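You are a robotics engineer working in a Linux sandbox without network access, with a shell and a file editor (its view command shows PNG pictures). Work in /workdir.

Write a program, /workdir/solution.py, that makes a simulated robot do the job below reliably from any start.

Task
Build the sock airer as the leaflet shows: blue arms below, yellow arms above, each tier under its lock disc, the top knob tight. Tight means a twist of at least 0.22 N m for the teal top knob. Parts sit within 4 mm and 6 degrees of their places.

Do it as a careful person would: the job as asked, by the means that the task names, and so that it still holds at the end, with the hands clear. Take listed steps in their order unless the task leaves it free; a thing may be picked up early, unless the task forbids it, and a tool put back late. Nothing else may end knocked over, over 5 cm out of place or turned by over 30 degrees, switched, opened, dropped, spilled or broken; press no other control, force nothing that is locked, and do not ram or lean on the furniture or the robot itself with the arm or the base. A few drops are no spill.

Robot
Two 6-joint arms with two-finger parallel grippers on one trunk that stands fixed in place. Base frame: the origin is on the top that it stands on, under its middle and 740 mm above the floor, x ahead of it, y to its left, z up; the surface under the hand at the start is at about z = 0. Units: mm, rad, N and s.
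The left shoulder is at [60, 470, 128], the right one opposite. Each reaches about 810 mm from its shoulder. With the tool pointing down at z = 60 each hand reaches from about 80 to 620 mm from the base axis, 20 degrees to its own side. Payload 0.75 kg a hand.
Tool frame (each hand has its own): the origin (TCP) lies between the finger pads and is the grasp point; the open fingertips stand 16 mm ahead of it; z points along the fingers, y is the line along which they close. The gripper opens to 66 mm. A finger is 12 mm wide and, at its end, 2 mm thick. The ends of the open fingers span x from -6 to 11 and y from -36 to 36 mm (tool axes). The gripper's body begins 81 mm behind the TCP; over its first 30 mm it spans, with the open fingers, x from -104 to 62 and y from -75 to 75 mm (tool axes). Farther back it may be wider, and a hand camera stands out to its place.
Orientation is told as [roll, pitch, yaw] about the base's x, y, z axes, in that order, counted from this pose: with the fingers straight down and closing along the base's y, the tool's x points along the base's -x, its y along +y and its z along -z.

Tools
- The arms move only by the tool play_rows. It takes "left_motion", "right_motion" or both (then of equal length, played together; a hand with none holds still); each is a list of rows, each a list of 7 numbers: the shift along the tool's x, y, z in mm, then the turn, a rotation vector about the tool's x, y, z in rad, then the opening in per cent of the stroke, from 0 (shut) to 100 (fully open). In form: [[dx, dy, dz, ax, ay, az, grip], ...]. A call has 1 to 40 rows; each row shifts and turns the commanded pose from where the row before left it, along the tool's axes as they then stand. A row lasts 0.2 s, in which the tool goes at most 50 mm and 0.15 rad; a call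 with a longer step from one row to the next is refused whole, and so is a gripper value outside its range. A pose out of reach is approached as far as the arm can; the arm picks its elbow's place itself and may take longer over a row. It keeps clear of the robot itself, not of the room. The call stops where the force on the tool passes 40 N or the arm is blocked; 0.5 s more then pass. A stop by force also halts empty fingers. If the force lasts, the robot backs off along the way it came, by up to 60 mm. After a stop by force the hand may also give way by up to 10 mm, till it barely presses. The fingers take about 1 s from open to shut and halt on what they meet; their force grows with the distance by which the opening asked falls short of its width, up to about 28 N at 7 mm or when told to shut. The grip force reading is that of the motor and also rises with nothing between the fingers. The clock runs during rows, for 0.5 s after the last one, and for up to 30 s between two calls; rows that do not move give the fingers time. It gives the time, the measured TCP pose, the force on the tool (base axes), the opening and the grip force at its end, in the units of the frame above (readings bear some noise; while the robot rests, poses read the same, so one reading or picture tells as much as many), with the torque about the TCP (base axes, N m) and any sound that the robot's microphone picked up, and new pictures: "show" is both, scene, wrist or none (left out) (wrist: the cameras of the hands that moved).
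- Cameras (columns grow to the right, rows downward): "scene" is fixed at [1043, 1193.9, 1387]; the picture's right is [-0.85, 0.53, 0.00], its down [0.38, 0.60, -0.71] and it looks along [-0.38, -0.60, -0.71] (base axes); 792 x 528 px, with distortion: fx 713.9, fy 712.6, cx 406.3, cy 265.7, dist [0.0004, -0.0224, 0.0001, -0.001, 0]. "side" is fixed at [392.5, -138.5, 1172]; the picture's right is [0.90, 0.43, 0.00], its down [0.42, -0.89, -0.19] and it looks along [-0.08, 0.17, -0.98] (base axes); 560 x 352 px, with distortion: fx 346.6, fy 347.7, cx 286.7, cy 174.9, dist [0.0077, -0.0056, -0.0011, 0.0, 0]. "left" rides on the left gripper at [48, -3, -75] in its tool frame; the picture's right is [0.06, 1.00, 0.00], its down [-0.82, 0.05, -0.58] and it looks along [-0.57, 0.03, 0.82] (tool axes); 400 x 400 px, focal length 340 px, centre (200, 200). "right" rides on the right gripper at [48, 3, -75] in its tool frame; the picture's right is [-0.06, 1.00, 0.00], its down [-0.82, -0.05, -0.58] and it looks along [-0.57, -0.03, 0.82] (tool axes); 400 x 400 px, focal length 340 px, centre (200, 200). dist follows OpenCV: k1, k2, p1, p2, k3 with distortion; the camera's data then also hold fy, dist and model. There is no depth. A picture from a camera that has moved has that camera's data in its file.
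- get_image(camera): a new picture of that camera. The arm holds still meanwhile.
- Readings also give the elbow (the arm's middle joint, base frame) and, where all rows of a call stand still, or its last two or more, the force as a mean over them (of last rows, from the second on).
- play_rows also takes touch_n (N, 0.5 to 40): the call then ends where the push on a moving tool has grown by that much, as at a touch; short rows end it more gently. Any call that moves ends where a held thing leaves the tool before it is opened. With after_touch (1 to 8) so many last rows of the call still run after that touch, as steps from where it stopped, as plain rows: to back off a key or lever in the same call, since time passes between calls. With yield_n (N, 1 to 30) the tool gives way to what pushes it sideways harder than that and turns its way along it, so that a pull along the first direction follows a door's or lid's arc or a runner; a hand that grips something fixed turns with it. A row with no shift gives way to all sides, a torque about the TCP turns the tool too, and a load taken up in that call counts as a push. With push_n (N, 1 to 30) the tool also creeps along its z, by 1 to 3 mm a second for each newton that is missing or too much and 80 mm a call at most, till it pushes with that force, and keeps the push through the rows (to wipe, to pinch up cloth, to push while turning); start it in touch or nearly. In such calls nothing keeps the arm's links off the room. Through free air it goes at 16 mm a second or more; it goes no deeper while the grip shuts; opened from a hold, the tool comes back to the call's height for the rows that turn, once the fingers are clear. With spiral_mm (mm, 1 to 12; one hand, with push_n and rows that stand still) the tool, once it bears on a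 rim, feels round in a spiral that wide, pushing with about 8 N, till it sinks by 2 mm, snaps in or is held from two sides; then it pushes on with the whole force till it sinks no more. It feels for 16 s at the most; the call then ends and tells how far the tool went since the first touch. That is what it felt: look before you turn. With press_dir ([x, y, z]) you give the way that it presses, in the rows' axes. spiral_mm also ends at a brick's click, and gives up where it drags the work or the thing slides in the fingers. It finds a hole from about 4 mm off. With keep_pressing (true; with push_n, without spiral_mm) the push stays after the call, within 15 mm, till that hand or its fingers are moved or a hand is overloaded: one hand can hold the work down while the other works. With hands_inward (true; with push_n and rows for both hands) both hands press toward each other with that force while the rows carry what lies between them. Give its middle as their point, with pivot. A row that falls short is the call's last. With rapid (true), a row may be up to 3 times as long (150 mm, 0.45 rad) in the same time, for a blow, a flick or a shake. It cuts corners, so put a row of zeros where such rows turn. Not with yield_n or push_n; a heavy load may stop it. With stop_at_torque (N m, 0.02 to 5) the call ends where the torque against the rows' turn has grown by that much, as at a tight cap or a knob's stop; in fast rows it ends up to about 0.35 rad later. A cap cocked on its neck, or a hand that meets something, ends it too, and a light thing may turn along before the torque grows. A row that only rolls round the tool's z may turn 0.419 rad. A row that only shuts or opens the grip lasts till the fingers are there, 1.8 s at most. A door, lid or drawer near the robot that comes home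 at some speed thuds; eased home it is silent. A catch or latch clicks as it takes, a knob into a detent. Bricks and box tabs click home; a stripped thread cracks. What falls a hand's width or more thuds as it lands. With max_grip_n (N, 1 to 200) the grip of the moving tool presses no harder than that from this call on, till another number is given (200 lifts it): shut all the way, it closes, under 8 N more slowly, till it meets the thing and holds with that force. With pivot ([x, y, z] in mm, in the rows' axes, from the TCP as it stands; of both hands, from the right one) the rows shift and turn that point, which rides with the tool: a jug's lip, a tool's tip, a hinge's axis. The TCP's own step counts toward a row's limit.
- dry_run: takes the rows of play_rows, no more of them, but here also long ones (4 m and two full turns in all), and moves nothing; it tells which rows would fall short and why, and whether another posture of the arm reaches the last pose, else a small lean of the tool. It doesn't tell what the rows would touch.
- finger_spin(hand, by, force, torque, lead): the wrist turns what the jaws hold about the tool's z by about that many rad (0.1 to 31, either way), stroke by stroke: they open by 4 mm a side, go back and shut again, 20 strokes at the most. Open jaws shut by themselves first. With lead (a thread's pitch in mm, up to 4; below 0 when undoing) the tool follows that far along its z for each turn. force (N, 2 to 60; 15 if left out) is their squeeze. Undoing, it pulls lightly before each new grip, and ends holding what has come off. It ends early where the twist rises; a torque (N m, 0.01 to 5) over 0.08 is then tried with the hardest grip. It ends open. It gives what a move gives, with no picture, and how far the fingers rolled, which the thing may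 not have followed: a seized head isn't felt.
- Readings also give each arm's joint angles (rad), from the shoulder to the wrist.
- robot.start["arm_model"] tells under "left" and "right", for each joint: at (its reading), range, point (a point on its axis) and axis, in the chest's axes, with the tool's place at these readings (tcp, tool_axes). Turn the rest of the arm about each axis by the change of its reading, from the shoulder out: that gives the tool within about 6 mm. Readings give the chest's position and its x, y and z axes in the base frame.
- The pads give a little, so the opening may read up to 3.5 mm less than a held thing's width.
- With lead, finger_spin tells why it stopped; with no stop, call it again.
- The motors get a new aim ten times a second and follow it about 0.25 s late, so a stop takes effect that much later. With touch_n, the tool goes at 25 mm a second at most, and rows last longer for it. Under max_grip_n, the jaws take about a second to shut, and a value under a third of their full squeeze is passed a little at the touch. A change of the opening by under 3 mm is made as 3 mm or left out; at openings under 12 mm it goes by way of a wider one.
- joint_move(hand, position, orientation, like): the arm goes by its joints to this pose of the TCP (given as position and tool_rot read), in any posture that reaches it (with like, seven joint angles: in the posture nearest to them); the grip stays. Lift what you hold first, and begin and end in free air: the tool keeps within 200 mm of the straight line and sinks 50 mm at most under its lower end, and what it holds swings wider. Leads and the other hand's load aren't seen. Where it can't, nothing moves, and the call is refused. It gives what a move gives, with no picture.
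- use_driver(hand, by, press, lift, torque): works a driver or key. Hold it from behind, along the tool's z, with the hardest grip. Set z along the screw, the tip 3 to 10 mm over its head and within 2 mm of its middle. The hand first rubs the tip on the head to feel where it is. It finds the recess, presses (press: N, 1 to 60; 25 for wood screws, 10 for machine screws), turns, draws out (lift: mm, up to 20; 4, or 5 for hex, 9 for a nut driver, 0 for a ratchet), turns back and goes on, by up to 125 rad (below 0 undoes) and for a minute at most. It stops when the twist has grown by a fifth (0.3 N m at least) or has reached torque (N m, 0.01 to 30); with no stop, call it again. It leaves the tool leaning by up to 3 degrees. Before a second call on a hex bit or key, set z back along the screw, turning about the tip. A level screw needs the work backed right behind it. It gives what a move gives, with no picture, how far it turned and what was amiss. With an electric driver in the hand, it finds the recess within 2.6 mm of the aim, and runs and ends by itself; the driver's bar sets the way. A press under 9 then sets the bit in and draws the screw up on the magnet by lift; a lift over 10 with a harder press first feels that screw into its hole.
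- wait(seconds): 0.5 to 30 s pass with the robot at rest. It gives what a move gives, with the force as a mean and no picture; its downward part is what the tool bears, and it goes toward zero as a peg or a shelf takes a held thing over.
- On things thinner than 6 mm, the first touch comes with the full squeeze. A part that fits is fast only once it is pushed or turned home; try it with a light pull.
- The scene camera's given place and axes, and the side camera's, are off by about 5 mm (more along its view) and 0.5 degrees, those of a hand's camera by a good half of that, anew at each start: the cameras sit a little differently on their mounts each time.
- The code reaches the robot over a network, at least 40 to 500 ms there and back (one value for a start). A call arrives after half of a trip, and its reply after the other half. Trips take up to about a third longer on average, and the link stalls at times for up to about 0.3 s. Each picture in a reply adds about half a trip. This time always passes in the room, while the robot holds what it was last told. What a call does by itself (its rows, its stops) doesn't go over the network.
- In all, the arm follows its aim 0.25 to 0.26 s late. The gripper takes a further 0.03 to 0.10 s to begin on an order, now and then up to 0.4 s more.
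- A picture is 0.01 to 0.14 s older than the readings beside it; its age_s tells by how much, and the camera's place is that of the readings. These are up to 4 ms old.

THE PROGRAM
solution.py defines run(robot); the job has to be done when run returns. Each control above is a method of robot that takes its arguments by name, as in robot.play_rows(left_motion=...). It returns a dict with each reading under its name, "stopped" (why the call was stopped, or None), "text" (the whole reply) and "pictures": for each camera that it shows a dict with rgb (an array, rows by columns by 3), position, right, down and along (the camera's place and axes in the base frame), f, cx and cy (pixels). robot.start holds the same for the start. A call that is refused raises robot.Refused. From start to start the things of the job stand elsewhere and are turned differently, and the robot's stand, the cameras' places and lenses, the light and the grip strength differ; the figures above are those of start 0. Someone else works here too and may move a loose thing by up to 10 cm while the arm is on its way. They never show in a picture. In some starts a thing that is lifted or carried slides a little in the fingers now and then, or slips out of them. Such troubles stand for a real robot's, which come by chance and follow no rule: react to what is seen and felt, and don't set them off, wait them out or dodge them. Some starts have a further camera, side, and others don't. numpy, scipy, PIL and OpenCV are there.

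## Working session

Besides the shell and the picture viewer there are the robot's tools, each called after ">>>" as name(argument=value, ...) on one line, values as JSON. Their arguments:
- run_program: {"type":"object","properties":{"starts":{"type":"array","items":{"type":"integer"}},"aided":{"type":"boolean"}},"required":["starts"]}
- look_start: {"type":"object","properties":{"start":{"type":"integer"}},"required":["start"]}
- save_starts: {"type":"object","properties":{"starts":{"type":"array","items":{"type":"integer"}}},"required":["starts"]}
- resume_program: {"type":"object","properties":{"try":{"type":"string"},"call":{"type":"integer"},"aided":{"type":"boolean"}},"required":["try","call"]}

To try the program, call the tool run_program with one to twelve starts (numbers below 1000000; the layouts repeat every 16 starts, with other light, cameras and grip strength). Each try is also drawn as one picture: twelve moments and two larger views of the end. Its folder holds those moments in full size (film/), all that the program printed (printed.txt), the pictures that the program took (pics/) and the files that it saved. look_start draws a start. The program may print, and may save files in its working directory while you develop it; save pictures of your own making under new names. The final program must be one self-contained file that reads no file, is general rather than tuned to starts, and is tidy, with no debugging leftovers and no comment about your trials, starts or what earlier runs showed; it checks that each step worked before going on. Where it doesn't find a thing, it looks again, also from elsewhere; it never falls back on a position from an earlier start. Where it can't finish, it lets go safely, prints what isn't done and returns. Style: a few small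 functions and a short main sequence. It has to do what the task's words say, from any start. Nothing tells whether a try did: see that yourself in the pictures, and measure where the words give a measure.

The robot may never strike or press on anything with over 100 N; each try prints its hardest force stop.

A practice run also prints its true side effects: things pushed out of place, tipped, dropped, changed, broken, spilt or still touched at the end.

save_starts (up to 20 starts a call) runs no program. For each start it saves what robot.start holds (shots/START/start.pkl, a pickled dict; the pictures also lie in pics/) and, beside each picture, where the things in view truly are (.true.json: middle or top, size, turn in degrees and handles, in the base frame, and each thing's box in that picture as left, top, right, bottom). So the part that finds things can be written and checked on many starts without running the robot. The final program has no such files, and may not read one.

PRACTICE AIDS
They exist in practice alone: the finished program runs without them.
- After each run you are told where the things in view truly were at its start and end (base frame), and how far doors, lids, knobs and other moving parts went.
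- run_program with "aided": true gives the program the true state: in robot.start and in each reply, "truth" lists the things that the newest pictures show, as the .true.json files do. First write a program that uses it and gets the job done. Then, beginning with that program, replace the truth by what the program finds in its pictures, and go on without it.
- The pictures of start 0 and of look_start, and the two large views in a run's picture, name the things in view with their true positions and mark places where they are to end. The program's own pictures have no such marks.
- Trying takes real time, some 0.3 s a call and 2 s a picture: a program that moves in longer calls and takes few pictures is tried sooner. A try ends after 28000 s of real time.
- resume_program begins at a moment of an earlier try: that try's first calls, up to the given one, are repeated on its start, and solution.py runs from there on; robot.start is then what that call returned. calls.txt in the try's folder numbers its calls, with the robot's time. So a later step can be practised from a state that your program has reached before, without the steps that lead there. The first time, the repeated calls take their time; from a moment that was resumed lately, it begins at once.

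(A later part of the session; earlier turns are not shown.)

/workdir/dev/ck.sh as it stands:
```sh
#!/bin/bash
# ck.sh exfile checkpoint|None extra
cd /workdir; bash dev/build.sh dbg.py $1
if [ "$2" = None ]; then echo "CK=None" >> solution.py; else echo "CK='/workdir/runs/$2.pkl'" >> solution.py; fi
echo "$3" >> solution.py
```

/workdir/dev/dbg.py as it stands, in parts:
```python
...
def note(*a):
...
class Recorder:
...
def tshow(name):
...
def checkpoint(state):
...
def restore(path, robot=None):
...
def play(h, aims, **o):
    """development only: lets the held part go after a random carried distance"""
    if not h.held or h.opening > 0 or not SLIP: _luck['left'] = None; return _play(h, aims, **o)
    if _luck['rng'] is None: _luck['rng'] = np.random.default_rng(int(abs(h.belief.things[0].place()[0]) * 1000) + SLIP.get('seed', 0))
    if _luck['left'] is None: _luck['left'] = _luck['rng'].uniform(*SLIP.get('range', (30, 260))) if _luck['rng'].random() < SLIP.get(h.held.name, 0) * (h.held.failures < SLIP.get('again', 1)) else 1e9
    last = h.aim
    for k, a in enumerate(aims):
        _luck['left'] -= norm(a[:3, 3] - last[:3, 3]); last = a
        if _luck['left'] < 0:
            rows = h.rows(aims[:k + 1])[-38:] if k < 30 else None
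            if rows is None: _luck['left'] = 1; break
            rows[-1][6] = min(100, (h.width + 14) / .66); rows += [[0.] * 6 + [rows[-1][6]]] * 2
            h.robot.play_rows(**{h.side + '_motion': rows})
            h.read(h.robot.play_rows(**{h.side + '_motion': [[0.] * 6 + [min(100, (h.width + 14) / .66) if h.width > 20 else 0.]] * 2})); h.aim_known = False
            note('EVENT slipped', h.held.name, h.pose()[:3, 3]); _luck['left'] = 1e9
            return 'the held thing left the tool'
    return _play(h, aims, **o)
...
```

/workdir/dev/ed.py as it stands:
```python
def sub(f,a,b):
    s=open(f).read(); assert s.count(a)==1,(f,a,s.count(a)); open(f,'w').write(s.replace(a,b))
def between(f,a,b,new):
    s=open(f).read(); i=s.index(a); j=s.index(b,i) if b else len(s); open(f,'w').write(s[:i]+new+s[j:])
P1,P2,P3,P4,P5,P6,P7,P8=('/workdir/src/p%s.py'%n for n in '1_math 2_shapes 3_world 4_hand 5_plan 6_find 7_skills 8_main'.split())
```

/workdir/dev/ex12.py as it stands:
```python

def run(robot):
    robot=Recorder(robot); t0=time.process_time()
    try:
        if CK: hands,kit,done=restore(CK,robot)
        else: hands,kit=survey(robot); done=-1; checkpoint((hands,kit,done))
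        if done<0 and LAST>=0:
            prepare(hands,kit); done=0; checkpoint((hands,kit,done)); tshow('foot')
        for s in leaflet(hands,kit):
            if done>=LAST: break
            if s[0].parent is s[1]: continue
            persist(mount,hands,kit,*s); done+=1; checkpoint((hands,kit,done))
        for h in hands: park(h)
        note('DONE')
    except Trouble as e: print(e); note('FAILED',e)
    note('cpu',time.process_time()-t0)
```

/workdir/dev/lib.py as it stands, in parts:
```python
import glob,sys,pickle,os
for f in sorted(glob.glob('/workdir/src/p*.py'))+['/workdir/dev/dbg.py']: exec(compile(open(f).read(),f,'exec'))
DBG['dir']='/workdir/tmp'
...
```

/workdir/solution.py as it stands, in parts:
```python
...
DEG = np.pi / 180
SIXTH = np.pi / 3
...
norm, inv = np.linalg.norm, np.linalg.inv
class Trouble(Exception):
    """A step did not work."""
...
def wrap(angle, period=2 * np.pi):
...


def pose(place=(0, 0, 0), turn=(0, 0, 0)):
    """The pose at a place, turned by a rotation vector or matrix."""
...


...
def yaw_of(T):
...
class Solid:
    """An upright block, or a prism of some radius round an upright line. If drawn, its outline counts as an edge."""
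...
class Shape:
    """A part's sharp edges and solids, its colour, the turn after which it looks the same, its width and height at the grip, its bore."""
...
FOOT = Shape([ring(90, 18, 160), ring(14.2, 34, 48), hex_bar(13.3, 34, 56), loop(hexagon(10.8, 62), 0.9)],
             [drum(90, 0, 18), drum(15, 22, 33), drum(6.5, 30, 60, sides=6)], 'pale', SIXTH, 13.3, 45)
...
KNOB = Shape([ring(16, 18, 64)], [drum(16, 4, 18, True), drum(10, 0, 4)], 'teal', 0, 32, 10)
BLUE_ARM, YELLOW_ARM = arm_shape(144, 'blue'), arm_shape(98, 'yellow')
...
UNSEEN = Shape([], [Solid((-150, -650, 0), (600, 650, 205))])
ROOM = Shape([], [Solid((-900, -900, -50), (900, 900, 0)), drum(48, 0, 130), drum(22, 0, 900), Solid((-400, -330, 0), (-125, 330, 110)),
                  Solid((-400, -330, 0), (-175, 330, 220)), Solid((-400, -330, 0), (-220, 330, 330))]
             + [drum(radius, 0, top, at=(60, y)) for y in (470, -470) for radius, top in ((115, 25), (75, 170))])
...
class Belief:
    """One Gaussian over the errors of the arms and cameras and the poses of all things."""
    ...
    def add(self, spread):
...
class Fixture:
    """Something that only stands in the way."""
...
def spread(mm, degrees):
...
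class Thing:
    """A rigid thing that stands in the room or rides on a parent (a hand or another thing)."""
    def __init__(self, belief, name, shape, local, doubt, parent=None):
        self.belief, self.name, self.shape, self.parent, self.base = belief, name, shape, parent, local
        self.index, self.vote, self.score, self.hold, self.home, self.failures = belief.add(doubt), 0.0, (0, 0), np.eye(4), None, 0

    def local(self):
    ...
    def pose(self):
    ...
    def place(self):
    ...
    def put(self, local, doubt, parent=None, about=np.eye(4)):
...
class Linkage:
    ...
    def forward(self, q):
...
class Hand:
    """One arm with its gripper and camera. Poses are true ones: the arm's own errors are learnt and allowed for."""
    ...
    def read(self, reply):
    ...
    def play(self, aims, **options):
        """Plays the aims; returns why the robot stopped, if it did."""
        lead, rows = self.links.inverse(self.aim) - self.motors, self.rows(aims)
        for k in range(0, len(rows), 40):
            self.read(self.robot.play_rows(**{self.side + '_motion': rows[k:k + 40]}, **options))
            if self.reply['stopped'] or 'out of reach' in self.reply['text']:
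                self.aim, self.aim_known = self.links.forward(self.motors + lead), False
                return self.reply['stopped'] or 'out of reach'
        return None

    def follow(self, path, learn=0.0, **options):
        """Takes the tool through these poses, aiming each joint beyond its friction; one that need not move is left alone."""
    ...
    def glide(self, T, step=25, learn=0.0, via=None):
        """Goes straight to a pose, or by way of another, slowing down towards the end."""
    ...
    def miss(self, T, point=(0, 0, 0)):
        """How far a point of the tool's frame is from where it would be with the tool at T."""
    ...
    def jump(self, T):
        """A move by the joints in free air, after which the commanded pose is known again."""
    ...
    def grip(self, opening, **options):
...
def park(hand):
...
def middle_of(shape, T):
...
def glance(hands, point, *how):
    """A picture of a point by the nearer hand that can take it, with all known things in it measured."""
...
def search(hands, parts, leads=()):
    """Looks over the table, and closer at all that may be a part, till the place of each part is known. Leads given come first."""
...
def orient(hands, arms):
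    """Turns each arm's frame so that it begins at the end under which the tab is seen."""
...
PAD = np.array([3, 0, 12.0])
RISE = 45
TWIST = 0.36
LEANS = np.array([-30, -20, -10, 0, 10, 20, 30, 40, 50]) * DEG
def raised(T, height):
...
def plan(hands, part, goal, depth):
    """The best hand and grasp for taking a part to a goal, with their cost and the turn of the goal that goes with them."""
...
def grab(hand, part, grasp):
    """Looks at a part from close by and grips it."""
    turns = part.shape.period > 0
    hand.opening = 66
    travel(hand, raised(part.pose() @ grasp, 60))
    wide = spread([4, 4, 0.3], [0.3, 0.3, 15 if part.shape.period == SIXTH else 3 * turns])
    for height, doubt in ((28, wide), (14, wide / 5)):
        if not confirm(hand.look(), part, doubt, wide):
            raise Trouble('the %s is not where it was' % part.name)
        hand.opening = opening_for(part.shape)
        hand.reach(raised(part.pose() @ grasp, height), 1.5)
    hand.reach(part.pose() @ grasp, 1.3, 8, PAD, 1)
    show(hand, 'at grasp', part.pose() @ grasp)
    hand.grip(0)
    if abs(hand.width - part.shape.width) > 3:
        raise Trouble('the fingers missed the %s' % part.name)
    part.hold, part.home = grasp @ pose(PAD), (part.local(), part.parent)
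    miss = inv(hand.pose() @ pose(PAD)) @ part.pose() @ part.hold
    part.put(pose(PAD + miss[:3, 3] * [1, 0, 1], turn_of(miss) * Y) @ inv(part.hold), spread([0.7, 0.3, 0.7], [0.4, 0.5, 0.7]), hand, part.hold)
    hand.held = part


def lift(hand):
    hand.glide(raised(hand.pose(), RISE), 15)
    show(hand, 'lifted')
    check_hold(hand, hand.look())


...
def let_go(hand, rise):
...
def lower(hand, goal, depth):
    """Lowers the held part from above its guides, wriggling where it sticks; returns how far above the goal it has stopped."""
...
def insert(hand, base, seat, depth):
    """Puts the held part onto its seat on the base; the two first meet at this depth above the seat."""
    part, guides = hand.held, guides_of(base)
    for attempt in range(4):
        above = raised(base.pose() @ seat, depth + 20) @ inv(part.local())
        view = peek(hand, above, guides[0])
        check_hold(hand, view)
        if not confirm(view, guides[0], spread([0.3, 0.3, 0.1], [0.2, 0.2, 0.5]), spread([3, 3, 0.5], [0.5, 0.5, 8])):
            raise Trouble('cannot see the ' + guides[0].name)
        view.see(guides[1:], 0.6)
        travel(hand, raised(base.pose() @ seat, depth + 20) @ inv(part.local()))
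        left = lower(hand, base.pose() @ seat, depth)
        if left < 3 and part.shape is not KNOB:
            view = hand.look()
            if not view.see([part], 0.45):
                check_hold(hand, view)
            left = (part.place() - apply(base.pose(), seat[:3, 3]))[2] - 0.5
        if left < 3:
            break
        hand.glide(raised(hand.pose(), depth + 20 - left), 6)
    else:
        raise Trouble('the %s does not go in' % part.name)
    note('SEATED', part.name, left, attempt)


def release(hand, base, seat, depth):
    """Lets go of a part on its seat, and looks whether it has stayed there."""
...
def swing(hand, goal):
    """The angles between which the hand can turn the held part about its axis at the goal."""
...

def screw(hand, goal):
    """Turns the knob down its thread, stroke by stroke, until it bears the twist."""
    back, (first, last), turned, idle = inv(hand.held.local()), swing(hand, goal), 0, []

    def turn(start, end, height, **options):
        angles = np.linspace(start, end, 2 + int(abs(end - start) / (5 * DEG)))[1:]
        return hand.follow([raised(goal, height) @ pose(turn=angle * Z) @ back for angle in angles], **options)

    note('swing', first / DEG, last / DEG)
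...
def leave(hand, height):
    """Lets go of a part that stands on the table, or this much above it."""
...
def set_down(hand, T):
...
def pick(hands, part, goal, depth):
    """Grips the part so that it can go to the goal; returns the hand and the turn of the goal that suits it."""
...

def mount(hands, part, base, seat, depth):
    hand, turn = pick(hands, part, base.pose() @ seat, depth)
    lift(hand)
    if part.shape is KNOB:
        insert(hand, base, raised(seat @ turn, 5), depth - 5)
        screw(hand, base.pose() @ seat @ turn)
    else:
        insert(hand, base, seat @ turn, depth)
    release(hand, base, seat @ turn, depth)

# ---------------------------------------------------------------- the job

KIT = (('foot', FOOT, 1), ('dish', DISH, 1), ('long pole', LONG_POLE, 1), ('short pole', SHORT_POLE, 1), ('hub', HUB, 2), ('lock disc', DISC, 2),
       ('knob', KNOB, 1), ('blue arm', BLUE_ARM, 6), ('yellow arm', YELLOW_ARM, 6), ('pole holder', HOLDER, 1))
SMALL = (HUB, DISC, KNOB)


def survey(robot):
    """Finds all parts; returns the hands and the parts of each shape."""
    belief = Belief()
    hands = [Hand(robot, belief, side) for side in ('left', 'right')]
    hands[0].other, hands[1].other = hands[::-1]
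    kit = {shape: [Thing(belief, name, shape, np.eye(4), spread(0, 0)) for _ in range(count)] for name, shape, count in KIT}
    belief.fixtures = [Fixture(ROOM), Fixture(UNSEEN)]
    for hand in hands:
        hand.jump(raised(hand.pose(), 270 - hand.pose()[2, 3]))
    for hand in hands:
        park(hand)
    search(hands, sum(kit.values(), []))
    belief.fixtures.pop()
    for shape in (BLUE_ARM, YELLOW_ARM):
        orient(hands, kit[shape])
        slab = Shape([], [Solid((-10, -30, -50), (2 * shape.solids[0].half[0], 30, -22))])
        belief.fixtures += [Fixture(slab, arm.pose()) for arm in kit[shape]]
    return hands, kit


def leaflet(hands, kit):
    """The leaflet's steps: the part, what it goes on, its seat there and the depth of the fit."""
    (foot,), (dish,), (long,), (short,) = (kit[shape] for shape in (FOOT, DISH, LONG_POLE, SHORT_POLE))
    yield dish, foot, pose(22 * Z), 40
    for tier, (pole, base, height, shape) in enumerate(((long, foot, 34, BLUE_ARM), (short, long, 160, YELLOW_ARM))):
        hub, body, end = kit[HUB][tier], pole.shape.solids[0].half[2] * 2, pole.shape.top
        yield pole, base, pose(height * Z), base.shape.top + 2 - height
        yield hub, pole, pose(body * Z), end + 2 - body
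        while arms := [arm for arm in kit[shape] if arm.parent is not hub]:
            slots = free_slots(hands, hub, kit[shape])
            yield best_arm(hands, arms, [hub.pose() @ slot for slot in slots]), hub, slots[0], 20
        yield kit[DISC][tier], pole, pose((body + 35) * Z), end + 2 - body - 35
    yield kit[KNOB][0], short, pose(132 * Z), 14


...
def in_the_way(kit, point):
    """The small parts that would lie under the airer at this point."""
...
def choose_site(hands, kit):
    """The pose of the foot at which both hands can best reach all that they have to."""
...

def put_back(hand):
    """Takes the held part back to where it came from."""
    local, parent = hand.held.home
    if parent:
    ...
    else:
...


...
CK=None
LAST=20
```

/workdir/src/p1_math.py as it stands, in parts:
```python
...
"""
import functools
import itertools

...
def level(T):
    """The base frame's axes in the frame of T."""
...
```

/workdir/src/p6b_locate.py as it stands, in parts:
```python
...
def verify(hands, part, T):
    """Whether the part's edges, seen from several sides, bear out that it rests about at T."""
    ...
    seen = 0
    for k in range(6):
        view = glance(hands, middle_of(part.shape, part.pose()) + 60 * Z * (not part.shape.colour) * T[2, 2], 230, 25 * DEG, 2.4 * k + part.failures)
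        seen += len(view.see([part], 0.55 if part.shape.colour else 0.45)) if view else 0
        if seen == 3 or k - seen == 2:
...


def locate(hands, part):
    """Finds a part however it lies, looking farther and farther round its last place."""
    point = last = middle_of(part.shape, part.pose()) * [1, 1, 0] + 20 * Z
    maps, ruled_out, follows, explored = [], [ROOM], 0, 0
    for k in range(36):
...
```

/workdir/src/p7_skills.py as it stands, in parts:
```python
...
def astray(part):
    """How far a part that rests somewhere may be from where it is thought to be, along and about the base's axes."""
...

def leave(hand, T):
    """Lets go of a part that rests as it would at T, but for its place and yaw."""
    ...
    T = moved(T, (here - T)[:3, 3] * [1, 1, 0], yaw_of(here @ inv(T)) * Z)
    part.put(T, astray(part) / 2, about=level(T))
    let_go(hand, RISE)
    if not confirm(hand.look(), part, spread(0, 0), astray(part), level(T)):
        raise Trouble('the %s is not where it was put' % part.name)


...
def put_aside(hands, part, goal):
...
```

```bash
cd /workdir && cp -r src tmp/src_025 && python3 - <<'EOF'
import sys; sys.path.insert(0,'dev')
from ed import *
P6B='/workdir/src/p6b_locate.py'
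sub(P3,"""        self.index, self.vote, self.score, self.hold, self.home, self.failures = belief.add(doubt), 0.0, (0, 0), np.eye(4), None, 0
""","""        self.index, self.vote, self.score, self.failures = belief.add(doubt), 0.0, (0, 0), 0
        self.hold, self.home, self.rest, self.strokes = np.eye(4), None, None, []
""")
sub(P4,"""                self.aim, self.aim_known = self.links.forward(self.motors + lead), False
                return""","""                self.aim, self.aim_known = self.links.forward(self.motors + lead), False
                if self.held and 'left the tool' in self.reply['text']:
                    raise Trouble('the %s has slipped out' % self.held.name)
                return""")
sub(P7,"""    part.hold, part.home = grasp @ pose(PAD), (part.local(), part.parent)
""","""    part.hold, part.home, part.rest = grasp @ pose(PAD), (part.local(), part.parent), part.pose()
""")
sub(P7,"""def lift(hand):
    hand.glide(raised(hand.pose(), RISE), 15)
""","""def lift(hand, rise=RISE):
    hand.glide(raised(hand.pose(), rise), 15)
""")
sub(P7,"""        left = lower(hand, base.pose() @ seat, depth)
        if left < 3 and""","""        part.rest = base.pose() @ seat
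        left = lower(hand, part.rest, depth)
        if left < 3 and""")
between(P7,"def screw(hand, goal):","def leave(hand, T):",'''def screw(hand, seat):
    """Turns the knob down its thread, stroke by stroke, until it bears the twist beyond what the wrist's friction reads."""
    knob, goal = hand.held, seat @ pose(turn=yaw_of(inv(seat) @ hand.held.pose()) * Z)
    back, (first, last), knob.home, wrings = inv(knob.local()), swing(hand, goal), None, 0

    def turn(start, end, **options):
        height = max(0, 6 - 0.2 * sum(angle for angle, _ in knob.strokes)) - (end < start - 2 * DEG)
        angles = np.linspace(start, end, 2 + int(abs(end - start) / (5 * DEG)))[1:]
        stopped = hand.follow([raised(goal, height) @ pose(turn=angle * Z) @ back for angle in angles], **options)
        return stopped, yaw_of(inv(goal) @ knob.pose())

    note('swing', first / DEG, last / DEG)
    turn(0, first)
    while len(knob.strokes) < 120 and first - last > 32 * DEG:
        stopped, angle = turn(first, last + 12 * DEG, learn=0.2, stop_at_torque=0.25)
        knob.strokes.append((first - angle, hand.torque[2]))
        turned, idle, twists = np.sum(knob.strokes, 0)[0], np.median(knob.strokes, 0)[1], [0, 0]
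        note('stroke', turned / DEG, stopped, hand.miss(goal @ pose(turn=angle * Z) @ back, PAD), hand.force, hand.torque, hand.width)
        for aim in angle - np.arange(1, 13) * DEG if stopped or hand.torque[2] > idle + 0.12 else ():
            _, angle = turn(aim + DEG, aim)
            twists.append(hand.torque[2] - idle)
            note('   wring', angle / DEG, hand.torque, hand.force, hand.width)
            if np.mean(twists[-3:]) > max(TWIST - 0.015 * wrings, 0.25):
                if turned < 5 * np.pi:
                    raise Trouble('the knob jams on its thread')
                turn(angle, angle + 18 * DEG)
                note('   eased', yaw_of(inv(goal) @ hand.held.pose()) / DEG, hand.torque)
                turn(angle + 18 * DEG, angle + 13 * DEG)
                return
        wrings += max(twists) > 0.15
        hand.grip(44)
        turn(angle, first, learn=0.4)
        hand.grip(0)
        if abs(hand.width - KNOB.width) > 3.5:
            raise Trouble('lost hold of the knob')
    raise Trouble('the knob does not get tight')


''')
sub(P7,"TWIST = 0.36","TWIST = 0.33")
sub(P7,"""    part.put(T, astray(part) / 2, about=level(T))
""","""    part.put(T, astray(part) / 2, about=level(T))
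    part.rest = T
""")
between(P7,"def mount(hands, part, base, seat, depth):",None,'''def mount(hands, part, base, seat, depth):
    """Takes a part to its seat, by way of the table if no grasp suits both ends. After a slip it may be on its guides already."""
    off = inv(base.pose() @ seat) @ part.pose()
    guided = norm(off[:2, 3]) < 5 and off[2, 3] < depth + 5 and off[2, 2] > 0.9
    if guided and off[2, 3] < 3 and part.shape is not KNOB:
        return part.put(seat @ off, spread(0.7, 1), base)
    for _ in range(0 if guided else 2):
        if np.isinf(plan(hands, part, part.pose(), base.pose() @ seat, depth)[0]):
            put_aside(hands, part, base.pose() @ seat)
    hand, turn = pick(hands, part, base.pose() @ seat, depth)
    if part.shape is not KNOB:
        lift(hand, max(RISE, guided * (depth + 20 - off[2, 3])))
        insert(hand, base, seat @ turn, depth)
    else:
        if not guided:
            lift(hand)
            insert(hand, base, raised(seat @ turn, 5), depth - 5)
            part.strokes = []
        screw(hand, base.pose() @ seat)
    release(hand, base, seat @ turn, depth)
''')
sub(P6B,"""        view = glance(hands, middle_of(part.shape, part.pose()) + 60 * Z * (not part.shape.colour) * T[2, 2], 230, 25 * DEG, 2.4 * k + part.failures)
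""","""        point = middle_of(part.shape, part.pose()) + 60 * Z * (not part.shape.colour) * T[2, 2]
        view = glance(hands, point, np.clip(270 - 0.4 * point[2], 135, 230), 25 * DEG, 2.4 * k + part.failures)
""")
sub(P6B,'''    """Finds a part however it lies, looking farther and farther round its last place."""
    point = last = middle_of(part.shape, part.pose()) * [1, 1, 0] + 20 * Z
''','''    """Finds a part however it lies: where it was to rest, or else farther and farther round its last place."""
    point = last = middle_of(part.shape, part.pose()) * [1, 1, 0] + 20 * Z
    rest = part.pose() if part.rest is None else part.rest
    if norm((middle_of(part.shape, rest) - last)[:2]) < 40 and verify(hands, part, rest):
        return part.belief.things.append(part)
''')
between(P8,"def survey(robot):","def leaflet(",'''def two_hands(robot):
    belief = Belief()
    hands = [Hand(robot, belief, side) for side in ('left', 'right')]
    hands[0].other, hands[1].other = hands[::-1]
    return hands


def survey(hands, kit):
    """Finds all the parts."""
    belief = hands[0].belief
    belief.fixtures = [Fixture(ROOM), Fixture(UNSEEN)]
    for hand in hands:
        hand.jump(raised(hand.pose(), 270 - hand.pose()[2, 3]))
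    for hand in hands:
        park(hand)
    search(hands, sum(kit.values(), []))
    belief.fixtures.pop()
    for shape in (BLUE_ARM, YELLOW_ARM):
        orient(hands, kit[shape])
        slab = Shape([], [Solid((-10, -30, -50), (2 * shape.solids[0].half[0], 30, -26))])
        belief.fixtures += [Fixture(slab, arm.pose()) for arm in kit[shape]]


''')
between(P8,"def put_back(hand):",None,'''def free_hand(hand):
    """Takes what the hand still holds back to where it came from, or else lets go, and draws back. Tells whether the part is back."""
    part = hand.held
    if part and part.home and abs(hand.width - part.shape.width) < 3.5 and part.failures < 4:
        local, parent = part.home
        hand.glide(raised(hand.pose(), 20))
        if parent:
            insert(hand, parent, local, 26)
            release(hand, parent, local, 26)
        else:
            set_down(hand, local)
        return True
    if part:
        part.put(part.pose(), 0)
        let_go(hand, 50)
    elif not hand.parked:
        hand.grip(min(66, hand.width + 9))
        hand.glide(raised(hand.pose(), 30))
    return False


def recover(hands, part):
    """After a step has failed: frees the hands and finds the part again."""
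    if not any([free_hand(hand) for hand in hands]):
        part.belief.things = [thing for thing in part.belief.things if thing is not part]
        note('GONE', part.name, part.place())
        if part.shape is FOOT:
            search(hands, [part], [(0.5, FOOT, part.pose())])
        else:
            locate(hands, part)
        note('FOUND', part.place(), np.arccos(part.pose()[2, 2]) / DEG); tshow(part.name.split()[-1])


def persist(action, hands, part, *how):
    """Does something with a part; if that fails, finds the part anew and tries again."""
    for part.failures in range(7):
        try:
            if part.failures:
                recover(hands, part)
            return action(hands, part, *how)
        except Trouble as trouble:
            note('TROUBLE', trouble); tshow(None)
            print('Trouble:', trouble)
    raise Trouble('gave up on the ' + part.name)


def prepare(hands, kit):
    """Clears a site for the airer and stands the foot there."""
    foot = kit[FOOT][0]
    persist(inspect, hands, foot)
    site = choose_site(hands, kit)
    for part in in_the_way(kit, site[:3, 3]):
        persist(put_aside, hands, part, raised(site, 200))
    for _ in range(3):
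        note('FOOT', foot.place(), yaw_of(foot.pose()) / DEG, site[:3, 3], yaw_of(site) / DEG); tshow('foot')
        if norm(foot.place() - site[:3, 3]) > 9 or abs(wrap(yaw_of(foot.pose()) - yaw_of(site), SIXTH)) > 5 * DEG:
            persist(slide, hands, foot, site)
            persist(inspect, hands, foot)


def withdraw(hands):
    """Leaves both hands empty and clear of the airer."""
    for hand in hands:
        for _ in range(3):
            with contextlib.suppress(Trouble, hand.robot.Refused):
                if hand.held:
                    hand.held.failures = 3 + (hand.held.failures == 3)
                    free_hand(hand)
                if not hand.parked:
                    park(hand)


def run(robot):
    hands, done = two_hands(robot), []
    kit = {shape: [Thing(hands[0].belief, name, shape, np.eye(4), spread(0, 0)) for _ in range(count)] for name, shape, count in KIT}
    try:
        survey(hands, kit)
        prepare(hands, kit)
        for part, base, seat, depth in leaflet(hands, kit):
            persist(mount, hands, part, base, seat, depth)
            done.append(part)
        print('The airer is built and its knob is tight.')
    except (Trouble, robot.Refused) as trouble:
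        left = [part.name for _, shape, _ in KIT[1:-1] for part in kit[shape] if part not in done]
        print('Not finished: %s. Still to be fitted: %s.' % (trouble, ', '.join(left)))
    withdraw(hands)
''')
sub(P1,"import functools\n","import contextlib\nimport functools\n")
open('dev/ex12.py','w').write('''
def run(robot):
    robot=Recorder(robot); t0=time.process_time()
    try:
        if CK: hands,kit,done=restore(CK,robot)
        else:
            hands=two_hands(robot)
            kit = {shape: [Thing(hands[0].belief, name, shape, np.eye(4), spread(0, 0)) for _ in range(count)] for name, shape, count in KIT}
            survey(hands,kit); done=-1; checkpoint((hands,kit,done))
        if done<0 and LAST>=0:
            prepare(hands,kit); done=0; checkpoint((hands,kit,done)); tshow('foot')
        for s in leaflet(hands,kit):
            if done>=LAST: break
            if s[0].parent is s[1]: continue
            persist(mount,hands,*s); done+=1; checkpoint((hands,kit,done))
        note('DONE')
    except Trouble as e: print(e); note('FAILED',e)
    withdraw(hands)
    note('cpu',time.process_time()-t0)
''')
s=open('dev/dbg.py').read()
s=s.replace("""_luck['left'] = 1e9
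            return 'the held thing left the tool'""","""_luck['left'] = 1e9
            raise Trouble('the %s has slipped out' % h.held.name)""")
open('dev/dbg.py','w').write(s)
EOF
bash dev/ck.sh ex12.py None "LAST=20"; grep -n "room_at" src/*.py; python3 - <<'EOF'
import sys; sys.path.insert(0,'/workdir')
import solution as S
print('ok')
EOF
```

```text
src/p7_skills.py:326:def room_at(belief, points, skip):
src/p7_skills.py:342:    spots = spots[ok][room_at(belief, rim[ok], [part]).min(1) > 32]
src/p8_main.py:92:    sites = [here] + [pose(point, SIXTH / 2 * Z) for point in points if room_at(hands[0].belief, point, skip) > 115]
ok
```

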